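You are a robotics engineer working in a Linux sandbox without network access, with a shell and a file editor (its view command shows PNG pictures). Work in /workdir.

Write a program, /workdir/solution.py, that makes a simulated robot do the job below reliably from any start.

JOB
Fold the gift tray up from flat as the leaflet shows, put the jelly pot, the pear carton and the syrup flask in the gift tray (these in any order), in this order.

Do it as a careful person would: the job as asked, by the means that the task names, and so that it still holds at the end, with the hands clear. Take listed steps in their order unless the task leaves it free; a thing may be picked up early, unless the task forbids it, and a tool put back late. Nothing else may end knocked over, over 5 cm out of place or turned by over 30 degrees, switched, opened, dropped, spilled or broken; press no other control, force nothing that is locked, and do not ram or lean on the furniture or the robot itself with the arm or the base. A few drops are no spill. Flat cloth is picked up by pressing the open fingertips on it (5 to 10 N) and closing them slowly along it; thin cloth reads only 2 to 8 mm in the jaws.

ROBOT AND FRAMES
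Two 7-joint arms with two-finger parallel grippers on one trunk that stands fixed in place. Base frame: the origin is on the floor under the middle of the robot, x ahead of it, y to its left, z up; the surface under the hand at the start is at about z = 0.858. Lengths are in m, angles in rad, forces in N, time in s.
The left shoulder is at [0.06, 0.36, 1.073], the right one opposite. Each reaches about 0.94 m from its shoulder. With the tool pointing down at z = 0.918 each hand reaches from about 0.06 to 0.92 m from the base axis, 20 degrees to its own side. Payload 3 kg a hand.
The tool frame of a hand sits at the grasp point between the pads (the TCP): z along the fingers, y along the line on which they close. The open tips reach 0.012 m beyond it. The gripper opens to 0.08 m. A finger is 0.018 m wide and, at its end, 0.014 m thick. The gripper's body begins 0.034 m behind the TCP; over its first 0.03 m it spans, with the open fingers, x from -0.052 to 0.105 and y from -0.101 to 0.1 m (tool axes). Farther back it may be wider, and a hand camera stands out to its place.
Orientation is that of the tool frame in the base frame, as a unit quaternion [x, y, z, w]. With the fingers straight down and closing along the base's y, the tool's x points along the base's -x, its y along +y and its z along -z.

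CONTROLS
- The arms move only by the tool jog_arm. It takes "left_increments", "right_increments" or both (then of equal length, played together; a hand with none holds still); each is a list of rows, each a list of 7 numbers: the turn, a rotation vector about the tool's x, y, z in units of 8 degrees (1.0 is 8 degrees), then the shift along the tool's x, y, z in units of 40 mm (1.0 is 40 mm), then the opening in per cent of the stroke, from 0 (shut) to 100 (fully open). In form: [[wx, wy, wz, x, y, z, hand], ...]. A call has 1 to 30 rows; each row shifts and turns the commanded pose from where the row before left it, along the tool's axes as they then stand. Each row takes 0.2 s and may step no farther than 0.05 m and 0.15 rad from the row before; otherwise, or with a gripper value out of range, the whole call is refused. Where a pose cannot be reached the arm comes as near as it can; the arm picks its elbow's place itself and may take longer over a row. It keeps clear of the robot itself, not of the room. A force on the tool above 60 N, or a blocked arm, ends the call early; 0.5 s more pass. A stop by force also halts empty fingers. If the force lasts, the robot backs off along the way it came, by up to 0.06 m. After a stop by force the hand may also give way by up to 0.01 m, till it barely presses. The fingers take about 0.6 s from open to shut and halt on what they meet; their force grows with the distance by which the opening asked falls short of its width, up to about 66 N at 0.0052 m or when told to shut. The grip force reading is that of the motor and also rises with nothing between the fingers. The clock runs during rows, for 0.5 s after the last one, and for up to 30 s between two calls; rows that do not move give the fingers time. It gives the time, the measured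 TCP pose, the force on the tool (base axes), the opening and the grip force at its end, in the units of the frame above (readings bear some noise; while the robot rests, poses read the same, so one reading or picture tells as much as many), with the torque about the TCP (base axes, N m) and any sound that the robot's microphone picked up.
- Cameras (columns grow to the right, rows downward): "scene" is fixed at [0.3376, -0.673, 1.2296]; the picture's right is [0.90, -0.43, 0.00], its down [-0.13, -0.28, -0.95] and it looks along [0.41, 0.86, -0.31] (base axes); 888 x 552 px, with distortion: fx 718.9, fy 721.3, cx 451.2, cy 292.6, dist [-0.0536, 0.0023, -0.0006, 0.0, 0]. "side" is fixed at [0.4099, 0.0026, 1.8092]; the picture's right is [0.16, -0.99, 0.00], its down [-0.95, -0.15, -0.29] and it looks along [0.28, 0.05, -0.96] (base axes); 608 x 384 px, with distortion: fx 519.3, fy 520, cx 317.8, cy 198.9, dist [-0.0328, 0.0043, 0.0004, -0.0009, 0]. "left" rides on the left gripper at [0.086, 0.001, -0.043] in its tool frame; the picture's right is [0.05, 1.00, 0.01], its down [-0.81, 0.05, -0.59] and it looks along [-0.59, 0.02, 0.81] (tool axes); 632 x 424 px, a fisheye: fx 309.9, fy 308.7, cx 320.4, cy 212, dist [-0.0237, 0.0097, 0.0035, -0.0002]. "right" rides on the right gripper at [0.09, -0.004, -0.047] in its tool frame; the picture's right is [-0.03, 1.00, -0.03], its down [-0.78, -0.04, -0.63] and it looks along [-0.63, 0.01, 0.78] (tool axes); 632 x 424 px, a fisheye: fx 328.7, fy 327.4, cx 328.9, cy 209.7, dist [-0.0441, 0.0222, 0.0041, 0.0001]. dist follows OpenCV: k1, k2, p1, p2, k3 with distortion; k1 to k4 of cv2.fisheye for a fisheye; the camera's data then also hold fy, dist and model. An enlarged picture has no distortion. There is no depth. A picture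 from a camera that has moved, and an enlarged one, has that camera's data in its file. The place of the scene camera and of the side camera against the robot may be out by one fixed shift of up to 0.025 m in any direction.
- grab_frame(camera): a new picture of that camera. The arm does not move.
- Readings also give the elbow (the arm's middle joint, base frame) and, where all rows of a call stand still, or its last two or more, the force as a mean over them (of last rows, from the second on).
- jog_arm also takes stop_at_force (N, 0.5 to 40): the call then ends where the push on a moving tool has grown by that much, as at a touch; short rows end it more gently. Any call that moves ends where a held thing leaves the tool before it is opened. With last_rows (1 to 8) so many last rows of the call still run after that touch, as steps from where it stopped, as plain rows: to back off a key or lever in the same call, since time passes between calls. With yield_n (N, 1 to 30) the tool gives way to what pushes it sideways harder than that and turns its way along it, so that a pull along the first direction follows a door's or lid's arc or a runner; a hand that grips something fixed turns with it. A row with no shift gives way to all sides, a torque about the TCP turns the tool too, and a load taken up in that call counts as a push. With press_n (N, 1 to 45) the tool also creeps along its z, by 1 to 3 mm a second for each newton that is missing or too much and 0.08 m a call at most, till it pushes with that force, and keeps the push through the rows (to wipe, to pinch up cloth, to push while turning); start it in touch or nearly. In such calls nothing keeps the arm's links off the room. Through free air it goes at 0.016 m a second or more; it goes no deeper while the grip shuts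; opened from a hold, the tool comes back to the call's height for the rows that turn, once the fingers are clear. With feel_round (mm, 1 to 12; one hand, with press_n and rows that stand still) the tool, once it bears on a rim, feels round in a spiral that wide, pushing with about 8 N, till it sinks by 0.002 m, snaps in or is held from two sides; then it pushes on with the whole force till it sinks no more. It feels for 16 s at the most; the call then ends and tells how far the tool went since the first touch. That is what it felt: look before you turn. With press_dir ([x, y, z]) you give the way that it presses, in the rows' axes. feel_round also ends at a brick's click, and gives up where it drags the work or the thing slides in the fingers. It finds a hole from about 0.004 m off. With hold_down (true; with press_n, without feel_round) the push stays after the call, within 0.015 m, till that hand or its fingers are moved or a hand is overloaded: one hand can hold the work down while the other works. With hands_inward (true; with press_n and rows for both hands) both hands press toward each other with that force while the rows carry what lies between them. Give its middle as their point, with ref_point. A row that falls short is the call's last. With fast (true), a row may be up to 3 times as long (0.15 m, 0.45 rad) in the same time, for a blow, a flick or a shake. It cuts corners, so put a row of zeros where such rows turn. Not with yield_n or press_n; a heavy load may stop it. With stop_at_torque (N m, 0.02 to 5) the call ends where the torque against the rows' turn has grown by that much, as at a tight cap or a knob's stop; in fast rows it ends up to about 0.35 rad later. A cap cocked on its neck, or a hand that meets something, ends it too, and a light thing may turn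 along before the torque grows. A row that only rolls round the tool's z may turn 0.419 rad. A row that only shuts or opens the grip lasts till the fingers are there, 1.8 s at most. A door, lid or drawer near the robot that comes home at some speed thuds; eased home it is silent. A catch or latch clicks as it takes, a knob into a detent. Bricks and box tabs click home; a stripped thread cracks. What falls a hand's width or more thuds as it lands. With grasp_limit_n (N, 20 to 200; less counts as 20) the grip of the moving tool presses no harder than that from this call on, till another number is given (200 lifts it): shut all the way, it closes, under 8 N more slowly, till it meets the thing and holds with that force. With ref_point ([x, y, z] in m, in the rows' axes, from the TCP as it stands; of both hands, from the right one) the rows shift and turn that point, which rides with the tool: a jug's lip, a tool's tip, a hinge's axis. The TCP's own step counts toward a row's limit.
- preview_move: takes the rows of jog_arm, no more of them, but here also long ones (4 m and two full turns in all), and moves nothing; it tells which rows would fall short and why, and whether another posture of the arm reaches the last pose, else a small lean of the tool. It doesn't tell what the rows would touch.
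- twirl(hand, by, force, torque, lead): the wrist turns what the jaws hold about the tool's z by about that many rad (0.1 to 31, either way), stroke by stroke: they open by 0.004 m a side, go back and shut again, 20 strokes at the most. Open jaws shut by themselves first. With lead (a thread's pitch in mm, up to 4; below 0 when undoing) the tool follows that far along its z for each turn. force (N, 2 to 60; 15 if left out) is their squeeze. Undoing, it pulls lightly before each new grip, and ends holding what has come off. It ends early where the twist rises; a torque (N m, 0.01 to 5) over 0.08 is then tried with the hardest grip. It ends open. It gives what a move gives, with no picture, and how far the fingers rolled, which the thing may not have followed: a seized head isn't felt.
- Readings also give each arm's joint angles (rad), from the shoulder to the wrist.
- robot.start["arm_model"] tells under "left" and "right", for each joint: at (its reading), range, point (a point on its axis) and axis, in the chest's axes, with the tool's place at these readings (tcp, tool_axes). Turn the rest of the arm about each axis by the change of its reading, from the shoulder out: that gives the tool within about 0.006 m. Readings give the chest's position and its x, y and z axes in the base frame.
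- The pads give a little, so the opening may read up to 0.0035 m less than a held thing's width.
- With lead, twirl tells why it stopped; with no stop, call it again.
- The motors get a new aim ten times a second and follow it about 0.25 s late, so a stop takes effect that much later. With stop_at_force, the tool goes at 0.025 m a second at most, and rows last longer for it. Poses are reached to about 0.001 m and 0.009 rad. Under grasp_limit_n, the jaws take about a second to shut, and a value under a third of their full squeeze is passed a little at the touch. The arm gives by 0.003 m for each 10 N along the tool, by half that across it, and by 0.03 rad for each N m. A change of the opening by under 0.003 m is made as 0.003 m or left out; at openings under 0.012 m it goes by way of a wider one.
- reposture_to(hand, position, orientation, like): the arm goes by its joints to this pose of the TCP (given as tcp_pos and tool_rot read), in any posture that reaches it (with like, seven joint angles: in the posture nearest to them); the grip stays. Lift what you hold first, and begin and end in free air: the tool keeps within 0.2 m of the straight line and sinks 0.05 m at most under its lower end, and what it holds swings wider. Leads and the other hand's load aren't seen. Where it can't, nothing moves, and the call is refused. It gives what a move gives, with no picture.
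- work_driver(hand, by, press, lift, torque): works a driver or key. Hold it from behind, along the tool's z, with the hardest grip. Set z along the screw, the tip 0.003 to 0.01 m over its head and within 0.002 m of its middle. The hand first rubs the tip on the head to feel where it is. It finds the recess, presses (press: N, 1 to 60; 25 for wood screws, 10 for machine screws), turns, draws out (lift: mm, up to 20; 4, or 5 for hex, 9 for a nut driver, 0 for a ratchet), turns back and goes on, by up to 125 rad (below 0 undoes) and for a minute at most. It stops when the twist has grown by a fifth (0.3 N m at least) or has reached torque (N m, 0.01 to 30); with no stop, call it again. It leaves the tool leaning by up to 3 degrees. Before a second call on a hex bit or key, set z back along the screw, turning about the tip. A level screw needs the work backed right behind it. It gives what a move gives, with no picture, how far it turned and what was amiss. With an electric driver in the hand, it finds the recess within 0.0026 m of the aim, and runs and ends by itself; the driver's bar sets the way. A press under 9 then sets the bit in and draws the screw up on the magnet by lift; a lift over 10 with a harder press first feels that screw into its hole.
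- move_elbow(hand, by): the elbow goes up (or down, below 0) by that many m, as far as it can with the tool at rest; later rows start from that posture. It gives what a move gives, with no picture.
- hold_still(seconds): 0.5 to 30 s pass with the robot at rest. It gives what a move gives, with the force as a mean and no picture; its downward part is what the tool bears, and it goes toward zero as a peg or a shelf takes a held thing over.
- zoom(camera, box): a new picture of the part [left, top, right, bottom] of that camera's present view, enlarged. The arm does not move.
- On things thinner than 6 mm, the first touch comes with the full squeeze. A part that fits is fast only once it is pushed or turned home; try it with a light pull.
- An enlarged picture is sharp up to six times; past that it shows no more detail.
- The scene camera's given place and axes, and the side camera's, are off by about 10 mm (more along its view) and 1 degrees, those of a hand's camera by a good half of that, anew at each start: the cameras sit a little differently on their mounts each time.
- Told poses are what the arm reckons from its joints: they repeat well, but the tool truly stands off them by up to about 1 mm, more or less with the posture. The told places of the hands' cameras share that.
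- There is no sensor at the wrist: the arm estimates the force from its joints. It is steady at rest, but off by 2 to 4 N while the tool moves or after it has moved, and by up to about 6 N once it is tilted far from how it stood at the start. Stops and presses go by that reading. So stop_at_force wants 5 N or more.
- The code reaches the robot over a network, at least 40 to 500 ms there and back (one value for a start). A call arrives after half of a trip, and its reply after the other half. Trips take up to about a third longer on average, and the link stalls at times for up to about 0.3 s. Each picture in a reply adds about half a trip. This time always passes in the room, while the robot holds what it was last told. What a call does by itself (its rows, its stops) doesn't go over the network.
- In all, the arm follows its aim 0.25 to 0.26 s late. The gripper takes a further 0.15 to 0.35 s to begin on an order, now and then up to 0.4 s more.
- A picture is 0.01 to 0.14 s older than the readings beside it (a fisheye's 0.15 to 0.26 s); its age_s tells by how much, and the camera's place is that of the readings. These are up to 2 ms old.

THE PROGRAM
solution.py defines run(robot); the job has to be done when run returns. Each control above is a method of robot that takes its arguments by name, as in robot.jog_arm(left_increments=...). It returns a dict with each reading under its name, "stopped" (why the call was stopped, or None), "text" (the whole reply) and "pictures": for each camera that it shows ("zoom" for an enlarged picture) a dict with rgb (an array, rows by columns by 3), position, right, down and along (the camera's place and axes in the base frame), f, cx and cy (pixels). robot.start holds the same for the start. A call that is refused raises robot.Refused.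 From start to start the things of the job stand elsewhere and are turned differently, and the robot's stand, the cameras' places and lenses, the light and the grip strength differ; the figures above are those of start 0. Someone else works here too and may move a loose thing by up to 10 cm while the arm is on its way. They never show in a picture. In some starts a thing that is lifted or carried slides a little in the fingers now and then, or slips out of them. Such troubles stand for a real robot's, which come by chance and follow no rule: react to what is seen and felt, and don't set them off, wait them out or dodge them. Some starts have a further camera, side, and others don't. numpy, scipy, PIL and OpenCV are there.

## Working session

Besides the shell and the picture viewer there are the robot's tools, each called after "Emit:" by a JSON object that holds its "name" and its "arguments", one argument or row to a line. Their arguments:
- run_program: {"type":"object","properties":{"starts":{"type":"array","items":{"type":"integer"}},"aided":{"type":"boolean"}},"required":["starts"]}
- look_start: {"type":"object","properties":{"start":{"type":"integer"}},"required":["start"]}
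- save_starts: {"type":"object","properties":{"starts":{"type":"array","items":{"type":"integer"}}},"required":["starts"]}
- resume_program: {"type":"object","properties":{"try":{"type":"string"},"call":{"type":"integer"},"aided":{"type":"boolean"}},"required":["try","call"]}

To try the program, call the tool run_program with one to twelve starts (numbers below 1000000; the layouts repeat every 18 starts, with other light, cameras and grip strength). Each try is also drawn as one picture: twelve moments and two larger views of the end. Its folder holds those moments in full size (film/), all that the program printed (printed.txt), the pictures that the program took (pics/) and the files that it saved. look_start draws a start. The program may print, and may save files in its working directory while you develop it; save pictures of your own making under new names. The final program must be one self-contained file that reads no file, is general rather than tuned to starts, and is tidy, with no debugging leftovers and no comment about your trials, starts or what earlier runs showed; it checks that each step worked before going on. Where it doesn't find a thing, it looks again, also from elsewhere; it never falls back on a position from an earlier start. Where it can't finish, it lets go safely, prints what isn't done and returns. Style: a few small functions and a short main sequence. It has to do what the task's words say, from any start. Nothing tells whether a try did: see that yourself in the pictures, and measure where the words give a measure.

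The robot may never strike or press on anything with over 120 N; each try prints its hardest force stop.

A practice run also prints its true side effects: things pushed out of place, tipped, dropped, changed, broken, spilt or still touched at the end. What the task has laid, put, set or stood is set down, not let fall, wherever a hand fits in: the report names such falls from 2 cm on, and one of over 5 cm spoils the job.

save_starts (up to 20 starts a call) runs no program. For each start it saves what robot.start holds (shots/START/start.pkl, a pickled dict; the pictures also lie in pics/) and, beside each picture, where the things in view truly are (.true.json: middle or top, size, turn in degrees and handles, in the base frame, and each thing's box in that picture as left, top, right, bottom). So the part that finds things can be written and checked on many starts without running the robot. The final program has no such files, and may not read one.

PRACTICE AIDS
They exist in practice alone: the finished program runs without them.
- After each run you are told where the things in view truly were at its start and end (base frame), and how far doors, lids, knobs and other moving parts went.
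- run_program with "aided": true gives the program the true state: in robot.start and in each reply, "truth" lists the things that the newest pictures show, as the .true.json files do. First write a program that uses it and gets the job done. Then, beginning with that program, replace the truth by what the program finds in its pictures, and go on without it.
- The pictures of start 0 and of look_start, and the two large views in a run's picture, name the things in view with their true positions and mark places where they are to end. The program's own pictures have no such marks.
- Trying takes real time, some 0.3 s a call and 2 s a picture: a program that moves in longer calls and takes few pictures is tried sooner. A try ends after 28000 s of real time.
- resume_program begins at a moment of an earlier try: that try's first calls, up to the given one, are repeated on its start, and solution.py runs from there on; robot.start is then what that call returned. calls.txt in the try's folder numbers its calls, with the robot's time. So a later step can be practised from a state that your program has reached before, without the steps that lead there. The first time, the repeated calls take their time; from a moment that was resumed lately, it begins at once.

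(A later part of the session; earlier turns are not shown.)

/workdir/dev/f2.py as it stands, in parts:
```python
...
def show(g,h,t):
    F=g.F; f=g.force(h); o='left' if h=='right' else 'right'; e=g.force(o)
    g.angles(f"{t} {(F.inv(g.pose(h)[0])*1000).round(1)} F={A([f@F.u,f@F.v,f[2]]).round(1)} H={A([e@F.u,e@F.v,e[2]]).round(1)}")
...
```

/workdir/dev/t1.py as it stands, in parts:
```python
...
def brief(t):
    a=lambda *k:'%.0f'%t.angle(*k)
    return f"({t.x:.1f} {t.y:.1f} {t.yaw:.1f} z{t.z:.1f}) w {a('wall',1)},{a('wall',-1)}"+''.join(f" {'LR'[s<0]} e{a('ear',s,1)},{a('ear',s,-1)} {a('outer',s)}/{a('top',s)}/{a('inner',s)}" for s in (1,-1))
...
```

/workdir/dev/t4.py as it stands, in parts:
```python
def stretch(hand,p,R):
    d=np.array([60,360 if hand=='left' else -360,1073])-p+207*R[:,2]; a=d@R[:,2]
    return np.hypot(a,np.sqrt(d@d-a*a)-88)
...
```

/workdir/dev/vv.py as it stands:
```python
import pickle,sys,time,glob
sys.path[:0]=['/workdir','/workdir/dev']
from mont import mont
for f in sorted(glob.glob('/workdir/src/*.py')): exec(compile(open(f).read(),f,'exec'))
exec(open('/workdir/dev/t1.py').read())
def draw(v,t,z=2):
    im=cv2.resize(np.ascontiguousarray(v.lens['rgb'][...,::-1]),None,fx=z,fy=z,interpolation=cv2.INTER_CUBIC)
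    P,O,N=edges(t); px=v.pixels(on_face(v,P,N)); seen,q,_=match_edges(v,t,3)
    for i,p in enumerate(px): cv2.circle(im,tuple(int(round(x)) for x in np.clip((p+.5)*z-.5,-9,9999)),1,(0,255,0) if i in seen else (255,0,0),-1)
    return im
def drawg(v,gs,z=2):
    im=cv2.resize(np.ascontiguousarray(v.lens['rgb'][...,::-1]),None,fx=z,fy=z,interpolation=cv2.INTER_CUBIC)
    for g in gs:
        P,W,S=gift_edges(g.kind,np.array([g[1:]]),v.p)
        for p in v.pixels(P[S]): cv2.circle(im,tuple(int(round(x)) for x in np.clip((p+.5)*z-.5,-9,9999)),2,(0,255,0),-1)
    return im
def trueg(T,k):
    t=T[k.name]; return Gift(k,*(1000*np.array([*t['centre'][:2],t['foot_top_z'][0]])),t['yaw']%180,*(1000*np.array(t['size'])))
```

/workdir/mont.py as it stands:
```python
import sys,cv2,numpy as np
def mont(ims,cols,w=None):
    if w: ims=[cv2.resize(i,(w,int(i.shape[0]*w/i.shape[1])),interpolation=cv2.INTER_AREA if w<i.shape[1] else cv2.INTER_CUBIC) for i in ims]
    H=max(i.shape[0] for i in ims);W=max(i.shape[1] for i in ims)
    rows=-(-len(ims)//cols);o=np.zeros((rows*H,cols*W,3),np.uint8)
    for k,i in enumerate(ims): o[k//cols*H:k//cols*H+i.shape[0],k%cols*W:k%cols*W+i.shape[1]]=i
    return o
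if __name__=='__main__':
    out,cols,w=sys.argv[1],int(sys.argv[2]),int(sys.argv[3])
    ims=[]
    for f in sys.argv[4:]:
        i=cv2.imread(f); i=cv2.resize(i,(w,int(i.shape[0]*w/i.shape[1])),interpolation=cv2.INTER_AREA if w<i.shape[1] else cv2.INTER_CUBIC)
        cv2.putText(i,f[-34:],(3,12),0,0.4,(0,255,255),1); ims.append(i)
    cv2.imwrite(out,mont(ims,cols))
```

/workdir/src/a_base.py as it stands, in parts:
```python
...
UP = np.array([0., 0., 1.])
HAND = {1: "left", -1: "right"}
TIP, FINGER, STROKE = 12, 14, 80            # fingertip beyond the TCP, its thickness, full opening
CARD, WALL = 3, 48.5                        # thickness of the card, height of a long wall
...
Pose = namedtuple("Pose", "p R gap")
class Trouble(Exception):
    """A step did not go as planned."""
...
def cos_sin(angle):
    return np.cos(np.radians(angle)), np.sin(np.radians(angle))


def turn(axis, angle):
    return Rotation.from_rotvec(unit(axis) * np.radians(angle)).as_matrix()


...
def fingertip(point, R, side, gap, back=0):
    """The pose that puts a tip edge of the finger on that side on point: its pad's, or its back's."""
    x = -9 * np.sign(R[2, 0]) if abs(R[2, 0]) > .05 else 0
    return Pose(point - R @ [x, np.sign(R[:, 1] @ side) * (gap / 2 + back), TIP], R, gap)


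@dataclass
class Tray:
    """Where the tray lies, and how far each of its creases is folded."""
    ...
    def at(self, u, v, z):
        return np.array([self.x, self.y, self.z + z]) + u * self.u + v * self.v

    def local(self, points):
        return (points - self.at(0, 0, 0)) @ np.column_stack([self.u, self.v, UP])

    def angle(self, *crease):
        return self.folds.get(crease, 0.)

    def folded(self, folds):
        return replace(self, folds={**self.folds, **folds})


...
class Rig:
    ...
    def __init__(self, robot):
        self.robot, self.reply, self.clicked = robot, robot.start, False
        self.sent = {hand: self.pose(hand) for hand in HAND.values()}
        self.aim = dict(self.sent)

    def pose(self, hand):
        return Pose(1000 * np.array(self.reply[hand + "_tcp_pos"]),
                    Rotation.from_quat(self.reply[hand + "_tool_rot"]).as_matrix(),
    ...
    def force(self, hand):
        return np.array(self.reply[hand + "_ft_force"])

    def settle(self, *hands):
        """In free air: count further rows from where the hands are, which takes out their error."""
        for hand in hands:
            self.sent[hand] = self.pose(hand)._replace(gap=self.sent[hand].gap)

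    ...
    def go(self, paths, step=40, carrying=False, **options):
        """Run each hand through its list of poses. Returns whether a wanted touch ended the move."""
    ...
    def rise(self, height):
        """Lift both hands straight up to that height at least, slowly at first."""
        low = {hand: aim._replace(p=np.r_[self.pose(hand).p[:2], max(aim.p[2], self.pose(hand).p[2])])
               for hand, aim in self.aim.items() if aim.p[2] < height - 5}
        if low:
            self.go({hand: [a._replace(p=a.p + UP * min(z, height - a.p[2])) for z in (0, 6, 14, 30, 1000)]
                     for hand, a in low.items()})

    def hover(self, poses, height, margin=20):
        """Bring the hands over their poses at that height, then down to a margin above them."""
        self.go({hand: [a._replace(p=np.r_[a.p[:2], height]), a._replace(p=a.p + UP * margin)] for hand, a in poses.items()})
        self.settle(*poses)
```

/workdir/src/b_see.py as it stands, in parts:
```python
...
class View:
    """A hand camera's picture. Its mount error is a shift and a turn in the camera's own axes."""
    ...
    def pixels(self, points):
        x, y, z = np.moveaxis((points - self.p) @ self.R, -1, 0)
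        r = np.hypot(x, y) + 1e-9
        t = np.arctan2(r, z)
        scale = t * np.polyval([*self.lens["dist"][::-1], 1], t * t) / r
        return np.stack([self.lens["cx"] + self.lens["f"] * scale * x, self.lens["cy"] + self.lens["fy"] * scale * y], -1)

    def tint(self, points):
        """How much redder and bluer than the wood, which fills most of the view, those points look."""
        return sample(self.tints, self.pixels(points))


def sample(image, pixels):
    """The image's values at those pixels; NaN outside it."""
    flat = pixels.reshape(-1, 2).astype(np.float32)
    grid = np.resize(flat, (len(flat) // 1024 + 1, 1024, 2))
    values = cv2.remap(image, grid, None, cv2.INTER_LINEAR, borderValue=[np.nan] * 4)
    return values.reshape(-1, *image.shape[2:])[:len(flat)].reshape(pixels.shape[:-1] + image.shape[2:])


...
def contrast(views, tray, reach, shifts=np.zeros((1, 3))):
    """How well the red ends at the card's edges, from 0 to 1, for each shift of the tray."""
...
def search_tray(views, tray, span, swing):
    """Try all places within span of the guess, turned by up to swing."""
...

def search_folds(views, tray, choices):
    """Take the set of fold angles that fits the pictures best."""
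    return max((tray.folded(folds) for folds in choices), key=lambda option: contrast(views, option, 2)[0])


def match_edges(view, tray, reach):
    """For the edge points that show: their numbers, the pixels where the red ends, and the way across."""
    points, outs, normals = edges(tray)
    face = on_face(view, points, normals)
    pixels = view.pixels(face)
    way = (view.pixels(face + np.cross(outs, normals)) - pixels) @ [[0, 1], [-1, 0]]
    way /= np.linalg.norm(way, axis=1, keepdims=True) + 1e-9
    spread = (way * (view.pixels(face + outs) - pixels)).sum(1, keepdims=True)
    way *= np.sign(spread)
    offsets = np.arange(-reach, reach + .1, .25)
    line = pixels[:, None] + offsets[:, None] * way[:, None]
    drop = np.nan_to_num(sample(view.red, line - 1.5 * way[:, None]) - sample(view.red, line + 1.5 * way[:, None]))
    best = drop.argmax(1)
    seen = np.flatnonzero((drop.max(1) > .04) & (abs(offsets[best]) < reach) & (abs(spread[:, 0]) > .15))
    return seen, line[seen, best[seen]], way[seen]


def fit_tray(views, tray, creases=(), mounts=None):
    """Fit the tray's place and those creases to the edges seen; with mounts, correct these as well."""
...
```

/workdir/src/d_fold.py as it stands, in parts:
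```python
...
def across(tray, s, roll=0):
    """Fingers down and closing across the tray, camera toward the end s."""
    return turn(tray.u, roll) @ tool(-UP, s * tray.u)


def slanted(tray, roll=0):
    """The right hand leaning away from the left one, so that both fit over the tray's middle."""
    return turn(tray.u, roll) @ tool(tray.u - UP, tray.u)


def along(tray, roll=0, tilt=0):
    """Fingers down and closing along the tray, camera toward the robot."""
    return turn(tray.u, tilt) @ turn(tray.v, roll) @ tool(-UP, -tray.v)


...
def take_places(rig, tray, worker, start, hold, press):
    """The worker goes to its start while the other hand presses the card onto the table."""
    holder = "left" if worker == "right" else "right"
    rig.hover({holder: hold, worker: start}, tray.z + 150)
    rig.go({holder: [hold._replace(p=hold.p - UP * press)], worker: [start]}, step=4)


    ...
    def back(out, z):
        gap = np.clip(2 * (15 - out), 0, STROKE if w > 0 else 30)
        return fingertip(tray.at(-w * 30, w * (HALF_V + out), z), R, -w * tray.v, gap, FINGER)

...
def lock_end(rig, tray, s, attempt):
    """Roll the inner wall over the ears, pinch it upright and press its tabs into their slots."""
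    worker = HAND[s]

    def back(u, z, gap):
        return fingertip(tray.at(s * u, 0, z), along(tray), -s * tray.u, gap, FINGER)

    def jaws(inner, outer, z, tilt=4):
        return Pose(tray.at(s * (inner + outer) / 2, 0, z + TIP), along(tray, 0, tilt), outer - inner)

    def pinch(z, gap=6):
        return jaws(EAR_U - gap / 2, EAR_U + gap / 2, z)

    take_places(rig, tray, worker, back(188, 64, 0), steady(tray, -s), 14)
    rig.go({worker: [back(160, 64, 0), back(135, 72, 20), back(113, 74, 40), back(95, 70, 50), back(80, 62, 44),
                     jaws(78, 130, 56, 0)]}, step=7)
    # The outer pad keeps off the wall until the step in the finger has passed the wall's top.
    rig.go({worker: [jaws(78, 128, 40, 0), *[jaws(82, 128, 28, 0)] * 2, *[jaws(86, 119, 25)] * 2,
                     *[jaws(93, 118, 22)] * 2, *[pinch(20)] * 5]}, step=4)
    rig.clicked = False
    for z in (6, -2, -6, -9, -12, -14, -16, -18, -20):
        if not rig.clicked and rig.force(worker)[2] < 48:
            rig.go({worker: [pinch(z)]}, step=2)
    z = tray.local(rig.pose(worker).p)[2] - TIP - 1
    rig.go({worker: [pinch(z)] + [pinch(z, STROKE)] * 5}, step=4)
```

```bash
cd /workdir && python3 - <<'E'
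s=open('src/a_base.py').read()
s=s.replace('''@dataclass
class Tray:''','''def down(yaw=0, tilt=0):
    """Fingers down and camera toward the robot; then turned, and the fingers tilted away from the camera."""
    return turn(UP, yaw) @ turn([0, 1, 0], 180 - tilt)


def slack(hand, p, R):
    """How much farther than that pose the arm could still stretch."""
    way = np.array([60, 360 if hand == "left" else -360, 1073]) - p + 207 * R[:, 2]
    axial = way @ R[:, 2]
    return 700 - np.hypot(axial, np.sqrt(way @ way - axial ** 2) - 88)


def other(hand):
    return "left" if hand == "right" else "right"


@dataclass
class Tray:''')
s=s.replace('''        self.aim = dict(self.sent)

    def pose''','''        self.aim = dict(self.sent)
        self.mounts = {hand: np.zeros(6) for hand in HAND.values()}

    def pose''')
s+='''
    def view(self, hand):
        return View(hand, self.robot.grab_frame(camera=hand)["pictures"][hand], self.mounts[hand])

    def look(self, poses):
        """Take a picture from each hand's pose, which is given as place and axes."""
        self.rise(min(p[2] for p, _ in poses.values()) - 20)
        self.go({hand: [self.aim[hand]._replace(p=p), Pose(p, R, STROKE)] for hand, (p, R) in poses.items()})
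        self.settle(*poses)
        return [self.view(hand) for hand in poses]
'''
open('src/a_base.py','w').write(s)

s=open('src/b_see.py').read()
a=s.index("def search_folds"); b=s.index("def match_edges")
s=s[:a]+'''def search_fold(views, tray, crease):
    """Try all angles of one crease; for an end wall, together with those of its inner wall."""
    if crease[0] == "outer":
        choices = [{crease: a, ("top", crease[1]): b / 5, ("inner", crease[1]): b}
                   for a in range(0, 93, 3) for b in range(0, 90, 6)]
    else:
        choices = [{crease: a} for a in range(-80 if crease[0] == "ear" else 0, 100, 2)]
    return max(map(tray.folded, choices), key=lambda choice: contrast(views, choice, 2)[0])


'''+s[b:]
s+='''

def read_tray(views, tray, creases=()):
    """Find the tray near where it was, and measure those creases. None if it does not show."""
    for span, swing in (120, 36), (12, 6):
        tray = fit_tray(views, search_tray(views, tray, span, swing))
        for crease in creases:
            tray = search_fold(views, tray, crease)
    tray = fit_tray(views, tray, [*creases, *[("inner", crease[1]) for crease in creases if crease[0] == "outer"]])
    return tray if contrast(views, tray, 2)[0] > .25 else None
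'''
open('src/b_see.py','w').write(s)

s=open('src/d_fold.py').read()
s=s.replace('''    holder = "left" if worker == "right" else "right"
''','''    holder = other(worker)
''')
s=s.replace('''    rig.clicked = False
    for z in (6, -2, -6, -9, -12, -14, -16, -18, -20):
        if not rig.clicked and rig.force(worker)[2] < 48:''','''    for z in (6, -2, -6, -9, -12, -14, -16, -18, -20):
        if rig.force(worker)[2] < (43 if rig.clicked else 48):''')
s=s.replace('''    take_places(rig, tray, worker, back(188, 64, 0)''','''    rig.clicked = False
    take_places(rig, tray, worker, back(188, 64, 0)''')
s+='''

def let_go(rig):
    """Stop pushing and open both hands where they are."""
    rig.settle(*HAND.values())
    rig.go({hand: [pose._replace(gap=STROKE)] * 4 for hand, pose in rig.sent.items()})


def inspect(rig, tray, creases=(), slant=False):
    """Look at the tray from both ends; if it does not show, again from higher up."""
    for height in (170, 240):
        seen = read_tray(rig.look({"left": (tray.at(140, 0, height), across(tray, 1)),
                                   "right": (tray.at(-140, 0, height), slanted(tray) if slant else across(tray, -1))}),
                         tray, creases)
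        if seen:
            return seen
    raise Trouble("the tray is not to be seen")


def work(rig, tray, step, side, expected, creases, done):
    """Repeat a folding step until the pictures show that it is done."""
    for attempt in range(4):
        try:
            step(rig, tray, side, attempt)
        except Trouble as trouble:
            print(f"{step.__name__} broke off: {trouble}")
            let_go(rig)
        tray = inspect(rig, tray.folded(expected), creases, slant=step in (crease_wall, fold_wall))
        if done(tray):
            return tray
    raise Trouble(f"{step.__name__} did not work")


def flap_height(tray, s):
    slopes = np.cumsum([tray.angle(panel, s) for panel in ("outer", "top", "inner")])
    return cos_sin(slopes)[1] @ [48, 7, 47]


def fold_tray(rig, tray):
    """The leaflet's order: long walls, ears, then each end wall up and its inner wall over and home."""
    walls = [("wall", 1), ("wall", -1)]
    for w in (1, -1, 1):
        if tray.angle("wall", w) < 11:
            tray = work(rig, tray, crease_wall, w, {("wall", w): 15}, walls, lambda t: t.angle("wall", w) > 7)
    for w in (-1, 1):
        ears = {("ear", s, w): -38 for s in HAND}
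        tray = work(rig, tray, fold_wall, w, {("wall", w): 89, **ears}, [*walls, *ears], lambda t: t.angle("wall", w) > 83)
    rig.go({"right": [Pose(tray.at(-140, 0, 230), along(tray), STROKE)]})
    for s in HAND:
        ears = {("ear", s, w): 77 for w in (1, -1)}
        tray = work(rig, tray, fold_ears, s, ears, [*walls, *ears], lambda t: min(t.angle(*ear) for ear in ears) > 60)
    for s in HAND:
        outer = ("outer", s)
        tray = work(rig, tray, raise_end, s, {outer: 38, ("inner", s): 30}, [*walls, outer], lambda t: flap_height(t, s) > 67)
        locked = {outer: 90, ("top", s): 84, ("inner", s): 96, ("ear", s, 1): 90, ("ear", s, -1): 90}
        tray = work(rig, tray, lock_end, s, locked, [], lambda t: rig.clicked)
    return tray
'''
open('src/d_fold.py','w').write(s)
E
cat > src/c_plan.py <<'E'


# ---------------------------------------------------------------- making room

CELL = 4
GRID = np.stack(np.meshgrid(np.arange(200., 1000, CELL), np.arange(-600., 800, CELL), [0.], indexing="ij"), -1)[:, :, 0]
SURVEY = [((400, 560, 0), (420, 20, 0)), ((420, 300, 0), (400, -280, 0)), ((600, 420, -80), (600, -120, 80))]
# As (u, v): what the hands need while they fold, and what the blank and the hands take up while it slides.
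FOLD_ROOM = [(s * u * share, w * v * share) for s, w, share in product((1, -1), (1, -1), (1, .8, .6))
             for u, v in [(300, 0), (300, 35), (265, 70), (265, 110), (220, 135), (190, 190), (140, 210), (60, 240), (0, 240)]]
SLIDE_ROOM = [(s * u, w * v) for s, w in product((1, -1), (1, -1))
              for u, v in [(220, 0), (220, 30), (218, 62), (175, 100), (110, 115), (40, 115)]
              ] + [(225, 100), (-225, -100), (-160, -180)]


def find_blank(rig):
    """Look over the whole table, twice if need be. Returns the blank and the views."""
    for _ in range(2):
        views = [view for poses in SURVEY for view in rig.look(
            {hand: (np.array([x, y, TABLE + 290.]), down(yaw)) for hand, (x, y, yaw) in zip(HAND.values(), poses)})]
        tray = fit_tray(views, search_tray(views, Tray(620, 150, 0, TABLE), 264, 90), mounts=rig.mounts)
        if contrast(views[-2:], tray, 2)[0] > .3:
            return tray, views
    raise Trouble("the flat tray is not to be seen")


def map_table(views, tray):
    """Each cell's distance from all that is neither wood nor blank, and the middle of the blue board."""
    cells = GRID + UP * tray.z
    tints = np.ma.masked_invalid([view.tint(cells) for view in views])
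    tints[np.array([np.linalg.norm(cells - view.p, axis=-1) > 1.8 * (view.p[2] - tray.z) for view in views])] = np.ma.masked
    counts = (abs(tray.local(cells)[..., :2]) > [226, 126]).any(-1) & (cells[..., 0] > 380)
    blue = ndimage.binary_opening(((tints @ [-1, 1]) if False else tints[..., 1] - tints[..., 0]).max(0).filled(0) > .55, iterations=2)
    patches = ndimage.label(blue & counts & (np.linalg.norm(cells - tray.at(0, 0, 0), axis=-1) < 480))[0]
    board = (patches == np.bincount(patches[patches > 0], minlength=2)[1:].argmax() + 1)
    odd = np.ma.median(np.hypot(tints[..., 0], tints[..., 1]), 0).filled(0) > .2
    taken = ndimage.binary_opening(odd & counts, iterations=2) | board
    room = CELL * (ndimage.distance_transform_edt(~taken) - ndimage.distance_transform_edt(taken))
    return room, cells[board].mean(0) if board.any() else tray.at(0, 0, 0) - [0, 300, 0]


def clearances(room, tray, outline):
    points = tray.at(0, 0, 0) + np.array(outline) @ [tray.u, tray.v]
    return ndimage.map_coordinates(room, ((points - GRID[0, 0]) / CELL).T[:2], order=1, mode="nearest")


def choose_place(room, tray):
    """The place for folding that both arms reach and that has the most room."""
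    def worth(place):
        reach = slack("right", place.at(-115, 130, 150), across(place, -1))
        return (min(clearances(room, place, FOLD_ROOM).min(), 45) + 3 * min(reach, 0)
                - .3 * abs(place.x - 500) - .05 * abs(place.y - min(tray.y, 200)) - .6 * abs(place.yaw))

    return max((Tray(*place, tray.z) for place in product((490, 500, 515), range(20, 311, 10), range(-10, 16, 5))), key=worth)


def choose_way(room, tray, goal):
    """A way to the goal, bowed as far as it takes to keep the blank off its neighbours."""
    start, end = np.array([[t.x, t.y, t.yaw] for t in (tray, goal)])

    def way(bow):
        return [Tray(*(start + t * (end - start) + 4 * t * (1 - t) * bow * [15, 15, 5]), tray.z) for t in np.linspace(0, 1, 13)]

    def cost(bow):
        return sum((np.maximum(25 - clearances(room, place, SLIDE_ROOM), 0) ** 2).sum() for place in way(bow)) + 10 * bow @ bow

    return way(min(map(np.array, product(range(-3, 4), repeat=3)), key=cost))


def notches(tray, play, z):
    """A fingertip in two opposite notches between ear and flap cages the blank without squeezing it."""
    return {HAND[s]: fingertip(tray.at(s * (173 + play), s * (73 + play), z), along(tray, -4 * s), s * tray.u, STROKE)
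            for s in HAND}


def slide_blank(rig, way):
    """Feel for the table in the notches, then lead the blank along the way. Returns the table's height."""
    tray = way[0]
    rig.hover(notches(tray, 12, 0), tray.z + 180, 25)
    if not rig.go({hand: [pose] for hand, pose in notches(tray, 12, -25).items()}, step=4, stop_at_force=7):
        raise Trouble("the table was not felt")
    z = np.mean([rig.pose(hand).p[2] - pose.p[2] for hand, pose in notches(tray, 12, 0).items()])
    rig.go({hand: [notches(tray, play, z - 2)[hand] for play in (12, 2)] for hand in HAND.values()}, step=5)
    rig.go({hand: [notches(place, 2, z - 2)[hand] for place in way] + [notches(way[-1], 10, z - 2)[hand]]
            for hand in HAND.values()}, step=15)
    return tray.z + np.mean([rig.pose(hand).p[2] - pose.p[2] for hand, pose in notches(tray, 12, 1).items()])


def calibrate(rig, tray):
    """Seen with the hands turned three ways, the flat blank tells how the cameras truly sit."""
    views = [view for z, left, right in ((170, across(tray, 1), across(tray, -1)), (230, along(tray), along(tray)),
                                         (170, across(tray, 1), slanted(tray)))
             for view in rig.look({"left": (tray.at(140, 0, z), left), "right": (tray.at(-140, 0, z), right)})]
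    tray = fit_tray(views, search_tray(views, tray, 48, 12), mounts=rig.mounts)
    return tray, min(contrast([view], tray, 2)[0] for view in views) > .35


def bring_blank(rig):
    """Slide the blank to where both hands can work on it. Returns it and the middle of the board."""
    for _ in range(4):
        tray, views = find_blank(rig)
        room, board = map_table(views, tray)
        goal = choose_place(room, tray)
        try:
            goal.z = slide_blank(rig, choose_way(room, tray, goal))
            tray, sure = calibrate(rig, goal)
            if sure and np.abs([tray.x - goal.x, tray.y - goal.y, 2 * (tray.yaw - goal.yaw)]).max() < 12:
                return tray, board
        except Trouble as trouble:
            print(f"Sliding the blank broke off: {trouble}")
    raise Trouble("the blank could not be brought within reach")
E
sed -i 's/((tints @ \[-1, 1\]) if False else tints\[..., 1\] - tints\[..., 0\])/(tints[..., 1] - tints[..., 0])/' src/c_plan.py
sed -i 's/^TIP, FINGER, STROKE/TABLE = 860                                 # rough height of the table, until it has been felt\nTIP, FINGER, STROKE/' src/a_base.py
cat >> dev/vv.py <<'E'
def drawmap(vs,t,room,board,g,way):
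    import warnings; warnings.simplefilter('ignore')
    rgb=np.nanmedian([sample(v.rgb,v.pixels(GRID+UP*t.z)) for v in vs],0); im=np.nan_to_num(rgb[...,::-1]).clip(0,255).astype('u1').copy()
    im[(room>0)&(room<5)]=(255,0,255)
    def dots(t,o,c):
        for p in ((t.at(0,0,0)+np.array(o)@[t.u,t.v]-GRID[0,0])/CELL).astype(int): im[max(p[0],0),p[1]]=c
    for w in way: dots(w,SLIDE_ROOM,(0,0,0))
    dots(g,FOLD_ROOM,(0,255,0)); p=((board-GRID[0,0])/CELL).astype(int); cv2.circle(im,(p[1],p[0]),2,(0,255,255),-1)
    return cv2.resize(im[::-1,::-1],None,fx=1.3,fy=1.3,interpolation=0)
E
cat > dev/v5.py <<'E'
exec(open('/workdir/dev/vv.py').read())
ims=[]
for r in (0,4,5,9,10,12,16,17):
    L=pickle.load(open(f'runs/061_start{r}/log.pkl','rb')); M={h:np.zeros(6) for h in HAND.values()}
    vs=[View(h,e['pics'][h],M[h]) for e in L if e['tag']=='survey' for h in M]; t0=time.time()
    t=fit_tray(vs,search_tray(vs,Tray(620,150,0,860),264,90),mounts=M); t1=time.time()
    room,b=map_table(vs,t); g=choose_place(room,t); way=choose_way(room,t,g); ims.append(drawmap(vs,t,room,b,g,way))
    print(r,brief(g)[:20],clearances(room,g,FOLD_ROOM).min().round(),b,np.array([clearances(room,w,SLIDE_ROOM).min() for w in way]).round(),'%.1f %.1f'%(t1-t0,time.time()-t1))
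cv2.imwrite('v/a.png',mont(ims,4))
E
python3 dev/v5.py
```

```text
0 (490.0 240.0 -5.0 z8 28.0 [ 605.9 -188.2  860. ] [48. 44. 44. 37. 42. 55. 48. 46. 61. 78. 72. 68. 64.] 4.8 0.4
4 (500.0 300.0 -10.0 z 18.0 [ 635.4 -101.2  860. ] [29. 32. 33. 33. 36. 38. 40. 42. 45. 48. 54. 58. 67.] 3.5 0.3
5 (490.0 180.0 -5.0 z8 34.0 [ 650.3 -214.6  860. ] [ 6. 21. 29. 34. 38. 45. 54. 61. 66. 69. 68. 65. 62.] 3.6 0.3
9 (500.0 310.0 -10.0 z -10.0 [627.1 -18.9 860. ] [40. 32. 29. 32. 38. 47. 44. 41. 39. 40. 42. 45. 49.] 3.6 0.3
10 (490.0 190.0 0.0 z86 26.0 [ 730.2 -132.2  860. ] [ 9. 19. 27. 37. 36. 33. 31. 31. 33. 37. 43. 53. 65.] 3.8 0.4
12 (515.0 280.0 -10.0 z 29.0 [675.2 -97.4 860. ] [23. 24. 25. 27. 30. 33. 37. 41. 47. 53. 59. 67. 75.] 3.6 0.4
16 (500.0 150.0 -5.0 z8 31.0 [ 735.5 -143.8  860. ] [56. 59. 63. 66. 69. 73. 76. 79. 83. 85. 89. 94. 99.] 3.5 0.3
17 (490.0 110.0 10.0 z8 26.0 [ 575.9 -296.5  860. ] [ 4. 23. 40. 53. 64. 68. 60. 44. 33. 26. 31. 43. 62.] 3.5 0.3
```

View /workdir/v/a.png

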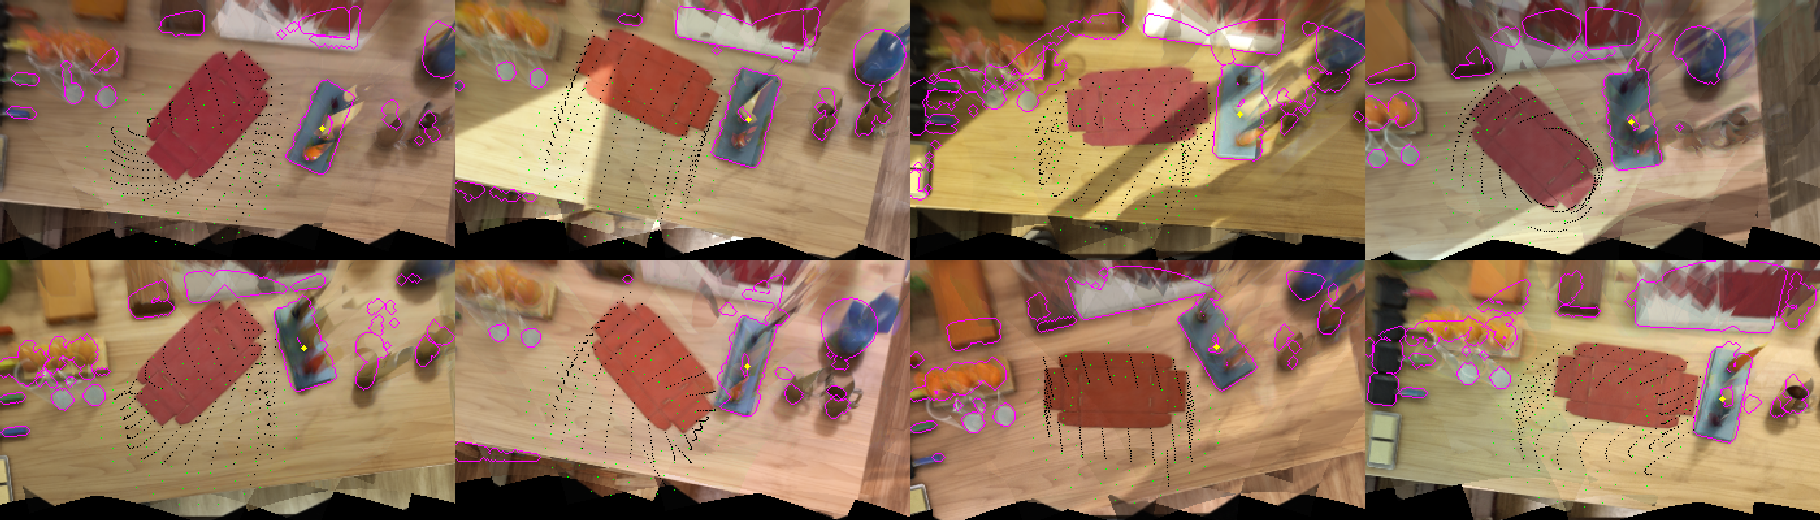

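```bash
cd /workdir && wc -l src/*.py && cat src/a_base.py src/b_see.py
```

```text
  201 src/a_base.py
  168 src/b_see.py
  111 src/c_plan.py
  188 src/d_fold.py
   75 src/e_items.py
  743 total
"""Fold the gift tray up from its flat blank, then stand the pot, the carton and the flask in it.

Lengths are in mm and angles in degrees. The tray's own axes are u (along it, to the robot's
left), v (across it, away from the robot) and z (up from the table). An end is named by the
sign s of its u, a long wall by the sign w of its v.
"""
from collections import namedtuple
from dataclasses import dataclass, field, replace
from functools import cache
from itertools import product

import cv2
import numpy as np
from scipy import ndimage, optimize
from scipy.spatial.transform import Rotation

UP = np.array([0., 0., 1.])
HAND = {1: "left", -1: "right"}
TABLE = 860                                 # rough height of the table, until it has been felt
TIP, FINGER, STROKE = 12, 14, 80            # fingertip beyond the TCP, its thickness, full opening
CARD, WALL = 3, 48.5                        # thickness of the card, height of a long wall
HALF_U, HALF_V, EAR_U = 113.2, 66.5, 110    # creases of the end walls, long walls and ears

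Pose = namedtuple("Pose", "p R gap")


class Trouble(Exception):
    """A step did not go as planned."""


# ---------------------------------------------------------------- geometry

def unit(v):
    return np.asarray(v, float) / np.linalg.norm(v)


def cos_sin(angle):
    return np.cos(np.radians(angle)), np.sin(np.radians(angle))


def turn(axis, angle):
    return Rotation.from_rotvec(unit(axis) * np.radians(angle)).as_matrix()


def tool(z, x):
    """Tool axes with the fingers along z and the camera on the side of x."""
    z = unit(z)
    x = unit(x - z * (z @ x))
    return np.column_stack([x, np.cross(z, x), z])


def fingertip(point, R, side, gap, back=0):
    """The pose that puts a tip edge of the finger on that side on point: its pad's, or its back's."""
    x = -9 * np.sign(R[2, 0]) if abs(R[2, 0]) > .05 else 0
    return Pose(point - R @ [x, np.sign(R[:, 1] @ side) * (gap / 2 + back), TIP], R, gap)


def down(yaw=0, tilt=0):
    """Fingers down and camera toward the robot; then turned, and the fingers tilted away from the camera."""
    return turn(UP, yaw) @ turn([0, 1, 0], 180 - tilt)


def slack(hand, p, R):
    """How much farther than that pose the arm could still stretch."""
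    way = np.array([60, 360 if hand == "left" else -360, 1073]) - p + 207 * R[:, 2]
    axial = way @ R[:, 2]
    return 700 - np.hypot(axial, np.sqrt(way @ way - axial ** 2) - 88)


def other(hand):
    return "left" if hand == "right" else "right"


@dataclass
class Tray:
    """Where the tray lies, and how far each of its creases is folded."""
    x: float
    y: float
    yaw: float
    z: float
    folds: dict = field(default_factory=dict)

    @property
    def u(self):
        return np.array([*cos_sin(self.yaw + 90), 0])

    @property
    def v(self):
        return np.array([*cos_sin(self.yaw), 0])

    def at(self, u, v, z):
        return np.array([self.x, self.y, self.z + z]) + u * self.u + v * self.v

    def local(self, points):
        return (points - self.at(0, 0, 0)) @ np.column_stack([self.u, self.v, UP])

    def angle(self, *crease):
        return self.folds.get(crease, 0.)

    def folded(self, folds):
        return replace(self, folds={**self.folds, **folds})


# ---------------------------------------------------------------- moving the arms

class Rig:
    """Moves the hands through absolute poses, and keeps the newest readings."""

    def __init__(self, robot):
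        self.robot, self.reply, self.clicked = robot, robot.start, False
        self.sent = {hand: self.pose(hand) for hand in HAND.values()}
        self.aim = dict(self.sent)
        self.mounts = {hand: np.zeros(6) for hand in HAND.values()}

    def pose(self, hand):
        return Pose(1000 * np.array(self.reply[hand + "_tcp_pos"]),
                    Rotation.from_quat(self.reply[hand + "_tool_rot"]).as_matrix(),
                    float(np.clip(1000 * self.reply[hand + "_finger_gap"], 0, STROKE)))

    def force(self, hand):
        return np.array(self.reply[hand + "_ft_force"])

    def settle(self, *hands):
        """In free air: count further rows from where the hands are, which takes out their error."""
        for hand in hands:
            self.sent[hand] = self.pose(hand)._replace(gap=self.sent[hand].gap)

    def steps(self, paths, step):
        """Cut the paths into rows, as (number of the waypoint, pose of each hand)."""
        here = {hand: self.sent[hand] for hand in paths}
        for k in range(max(map(len, paths.values()))):
            there = {hand: path[min(k, len(path) - 1)] for hand, path in paths.items()}
            shift = {hand: there[hand].p - here[hand].p for hand in paths}
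            spin = {hand: Rotation.from_matrix(here[hand].R.T @ there[hand].R).as_rotvec() for hand in paths}
            n = 1 + int(max(max(np.linalg.norm(shift[h]) / step, np.linalg.norm(spin[h]) / .14) for h in paths))
            for t in np.arange(1, n + 1) / n:
                yield k, {h: Pose(here[h].p + t * shift[h], here[h].R @ Rotation.from_rotvec(t * spin[h]).as_matrix(),
                                  there[h].gap) for h in paths}
            here = there

    def send(self, steps, options):
        rows = {hand + "_increments": [] for hand in steps[0][1]}
        sent = dict(self.sent)
        for _, poses in steps:
            for hand, pose in poses.items():
                p, R, _ = sent[hand]
                spin = Rotation.from_matrix(R.T @ pose.R).as_rotvec(degrees=True)
                rows[hand + "_increments"].append(np.r_[spin / 8, (pose.p - p) @ R / 40, 100 * pose.gap / STROKE].tolist())
                sent[hand] = pose
        self.reply = self.robot.jog_arm(**rows, **options)
        self.sent = sent
        self.clicked |= "click" in self.reply["text"]

    def go(self, paths, step=40, carrying=False, **options):
        """Run each hand through its list of poses. Returns whether a wanted touch ended the move."""
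        paths = {**{hand: [aim] for hand, aim in self.aim.items() if np.abs(aim.p - self.sent[hand].p).max() > 2}, **paths}
        self.aim.update({hand: path[-1] for hand, path in paths.items()})
        todo = list(self.steps(paths, step))
        for _ in range(len(todo) // 30 + 6):
            now, todo = todo[:30], todo[30:]
            self.send(now, options)
            why = self.reply["stopped"]
            if why:
                self.settle(*HAND.values())
            if why and "left the tool" in why and not carrying:
                row = int(why.split("row ")[1].split()[0]) if "row " in why else len(now)
                reached = now[min(row, len(now)) - 1][0]
                paths = {**{hand: [aim] for hand, aim in self.aim.items()},
                         **{hand: path[min(reached, len(path) - 1):] for hand, path in paths.items()}}
                todo = list(self.steps(paths, step))
            elif why or "out of reach" in self.reply["text"]:
                self.aim = dict(self.sent)
                if why and "stop_at_force" in options and "left the tool" not in why:
                    return True
                raise Trouble(why or "a pose is out of reach")
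            if not todo:
                return False
        raise Trouble("a move was stopped again and again")

    def rise(self, height):
        """Lift both hands straight up to that height at least, slowly at first."""
        low = {hand: aim._replace(p=np.r_[self.pose(hand).p[:2], max(aim.p[2], self.pose(hand).p[2])])
               for hand, aim in self.aim.items() if aim.p[2] < height - 5}
        if low:
            self.go({hand: [a._replace(p=a.p + UP * min(z, height - a.p[2])) for z in (0, 6, 14, 30, 1000)]
                     for hand, a in low.items()})

    def hover(self, poses, height, margin=20):
        """Bring the hands over their poses at that height, then down to a margin above them."""
        self.go({hand: [a._replace(p=np.r_[a.p[:2], height]), a._replace(p=a.p + UP * margin)] for hand, a in poses.items()})
        self.settle(*poses)

    def view(self, hand):
        return View(hand, self.robot.grab_frame(camera=hand)["pictures"][hand], self.mounts[hand])

    def look(self, poses):
        """Take a picture from each hand's pose, which is given as place and axes."""
        self.rise(min(p[2] for p, _ in poses.values()) - 20)
        self.go({hand: [self.aim[hand]._replace(p=p), Pose(p, R, STROKE)] for hand, (p, R) in poses.items()})
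        self.settle(*poses)
        return [self.view(hand) for hand in poses]


# ---------------------------------------------------------------- seeing the tray

# A quarter of the flat blank's edges as (u, v) corners, listed by the creases that they swing on.
EDGES = {(): [[(104.7, 48), (104.7, 23)], [(108.8, 23), (108.8, 48)]],
         ("wall",): [[(0, 115), (110, 115)]],
         ("ear", "wall"): [[(111, 112.8), (148, 110.8), (173, 97), (173, 74)]],
         ("outer",): [[(113, 0), (113, 20)], [(113, 51), (113, 66)], [(118, 68.3), (162, 68.3)]],
         ("top", "outer"): [[(160, 0), (160, 64)]],
         ("inner", "top", "outer"): [[(168, 64), (215, 61.2), (215, 50)], [(215, 21), (215, 0)]]}
CREASE_U = {"ear": EAR_U, "outer": HALF_U, "top": 161.2, "inner": 168}


class View:
    """A hand camera's picture. Its mount error is a shift and a turn in the camera's own axes."""

    def __init__(self, hand, picture, mount):
        self.hand, self.lens = hand, picture
        self.rgb = cv2.GaussianBlur(np.asarray(picture["rgb"], np.float32), (0, 0), .8) + 4
        self.red = self.rgb[..., 0] / (self.rgb[..., 0] + self.rgb[..., 1])
        logs = np.log(self.rgb)
        self.tints = logs[..., ::2] - logs[..., 1:2]
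        self.tints -= np.median(self.tints[:len(logs) // 2], axis=(0, 1))
        self.remount(mount)

    def remount(self, mount):
        told = np.column_stack([self.lens[axis] for axis in ("right", "down", "along")])
        self.p = 1000 * np.array(self.lens["position"]) + told @ mount[:3]
        self.R = told @ Rotation.from_rotvec(mount[3:], degrees=True).as_matrix()

    def pixels(self, points):
        x, y, z = np.moveaxis((points - self.p) @ self.R, -1, 0)
        r = np.hypot(x, y) + 1e-9
        t = np.arctan2(r, z)
        scale = t * np.polyval([*self.lens["dist"][::-1], 1], t * t) / r
        return np.stack([self.lens["cx"] + self.lens["f"] * scale * x, self.lens["cy"] + self.lens["fy"] * scale * y], -1)

    def tint(self, points):
        """How much redder and bluer than the wood, which fills most of the view, those points look."""
        return sample(self.tints, self.pixels(points))


def sample(image, pixels):
    """The image's values at those pixels; NaN outside it."""
    flat = pixels.reshape(-1, 2).astype(np.float32)
    grid = np.resize(flat, (len(flat) // 1024 + 1, 1024, 2))
    values = cv2.remap(image, grid, None, cv2.INTER_LINEAR, borderValue=[np.nan] * 4)
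    return values.reshape(-1, *image.shape[2:])[:len(flat)].reshape(pixels.shape[:-1] + image.shape[2:])


def crease_of(panel, s, w):
    return {"wall": (panel, w), "ear": (panel, s, w)}.get(panel, (panel, s))


@cache
def flat_edges(spacing):
    """Along the flat blank's edges: a point, one just beyond the edge and one just over the card."""
    runs = []
    for panels, s, w in product(EDGES, (1, -1), (1, -1)):
        triples = []
        for a, b in (side for corners in EDGES[panels] for side in zip(np.array(corners), corners[1:])):
            n = max(1, round(np.linalg.norm(b - a) / spacing))
            out = np.cross(UP, unit([*(b - a), 0]))
            triples += [np.r_[a + t * (b - a), 0] + [0 * UP, out, UP] for t in (np.arange(n) + .5) / n]
        runs.append(([crease_of(panel, s, w) for panel in panels], np.array(triples) * [s, w, 1]))
    return runs


def edges(tray, spacing=5):
    """Points on the card's edges as it is folded now, the ways out of the card, and its normals."""
    runs = []
    for creases, triples in flat_edges(spacing):
        for crease in creases:
            way = crease[1] * np.eye(3)[int(crease[0] == "wall")]
            pivot = way * CREASE_U.get(crease[0], HALF_V)
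            triples = (triples - pivot) @ turn([way[1], -way[0], 0], tray.angle(*crease)).T + pivot
        runs.append(triples)
    points, beyond, over = np.moveaxis(np.concatenate(runs) @ [tray.u, tray.v, UP], 1, 0)
    return points + tray.at(0, 0, CARD / 2), beyond - points, over - points


def on_face(view, points, normals):
    return points + CARD / 2 * normals * np.sign(((view.p - points) * normals).sum(-1, keepdims=True))


def contrast(views, tray, reach, shifts=np.zeros((1, 3))):
    """How well the red ends at the card's edges, from 0 to 1, for each shift of the tray."""
    points, outs, normals = edges(tray, 5 if reach < 5 else 20)
    drops = []
    for view in views:
        face = on_face(view, points, normals) + shifts[:, None]
        drops.append(sample(view.red, view.pixels(face - reach * outs)) - sample(view.red, view.pixels(face + reach * outs)))
    return np.nan_to_num(np.clip(np.array(drops) / .08, -1, 1)).mean((0, 2))


def search_tray(views, tray, span, swing):
    """Try all places within span of the guess, turned by up to swing."""
    for step in (12, 4):
        ticks = step * np.arange(-(span // step), span // step + 1)
        shifts = np.array(list(product(ticks, ticks, [0])))
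        yaws = tray.yaw + np.arange(-swing, swing + 1, step / 2)
        scores = np.array([contrast(views, replace(tray, yaw=yaw), 1.3 * step, shifts) for yaw in yaws])
        i, j = np.unravel_index(scores.argmax(), scores.shape)
        tray, span, swing = replace(tray, x=tray.x + shifts[j, 0], y=tray.y + shifts[j, 1], yaw=yaws[i]), 20, 8
    return tray


def search_fold(views, tray, crease):
    """Try all angles of one crease; for an end wall, together with those of its inner wall."""
    if crease[0] == "outer":
        choices = [{crease: a, ("top", crease[1]): b / 5, ("inner", crease[1]): b}
                   for a in range(0, 93, 3) for b in range(0, 90, 6)]
    else:
        choices = [{crease: a} for a in range(-80 if crease[0] == "ear" else 0, 100, 2)]
    return max(map(tray.folded, choices), key=lambda choice: contrast(views, choice, 2)[0])


def match_edges(view, tray, reach):
    """For the edge points that show: their numbers, the pixels where the red ends, and the way across."""
    points, outs, normals = edges(tray)
    face = on_face(view, points, normals)
    pixels = view.pixels(face)
    way = (view.pixels(face + np.cross(outs, normals)) - pixels) @ [[0, 1], [-1, 0]]
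    way /= np.linalg.norm(way, axis=1, keepdims=True) + 1e-9
    spread = (way * (view.pixels(face + outs) - pixels)).sum(1, keepdims=True)
    way *= np.sign(spread)
    offsets = np.arange(-reach, reach + .1, .25)
    line = pixels[:, None] + offsets[:, None] * way[:, None]
    drop = np.nan_to_num(sample(view.red, line - 1.5 * way[:, None]) - sample(view.red, line + 1.5 * way[:, None]))
    best = drop.argmax(1)
    seen = np.flatnonzero((drop.max(1) > .04) & (abs(offsets[best]) < reach) & (abs(spread[:, 0]) > .15))
    return seen, line[seen, best[seen]], way[seen]


def fit_tray(views, tray, creases=(), mounts=None):
    """Fit the tray's place and those creases to the edges seen; with mounts, correct these as well."""
    hands = list(mounts or ())
    guess = np.array([tray.x, tray.y, tray.yaw, *(tray.angle(*crease) for crease in creases), *np.zeros(6 * len(hands))])
    leeway = np.array([20] * (3 + len(creases)) + [4, 4, 4, .5, .5, .5] * len(hands))

    def model(x):
        for hand, mount in zip(hands, x[3 + len(creases):].reshape(-1, 6)):
            mounts[hand] = mount
        for view in views if hands else ():
            view.remount(mounts[view.hand])
        return Tray(*x[:3], tray.z, {**tray.folds, **dict(zip(creases, x[3:]))})

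    def misses(x):
        points, _, normals = edges(model(x))
        return np.concatenate([((view.pixels(on_face(view, points[seen], normals[seen])) - pixels) * way).sum(1)
                               for view, (seen, pixels, way) in zip(views, matches)] + [(x - guess) / leeway])

    x = guess
    for reach in (16, 10, 6, 4, 3) if hands else (8, 4, 3):
        matches = [match_edges(view, model(x), reach) for view in views]
        x = optimize.least_squares(misses, x, loss="cauchy", f_scale=reach / 5, x_scale=leeway, max_nfev=12).x
    return model(x)


def read_tray(views, tray, creases=()):
    """Find the tray near where it was, and measure those creases. None if it does not show."""
    for span, swing in (120, 36), (12, 6):
        tray = fit_tray(views, search_tray(views, tray, span, swing))
        for crease in creases:
            tray = search_fold(views, tray, crease)
    tray = fit_tray(views, tray, [*creases, *[("inner", crease[1]) for crease in creases if crease[0] == "outer"]])
    return tray if contrast(views, tray, 2)[0] > .25 else None
```

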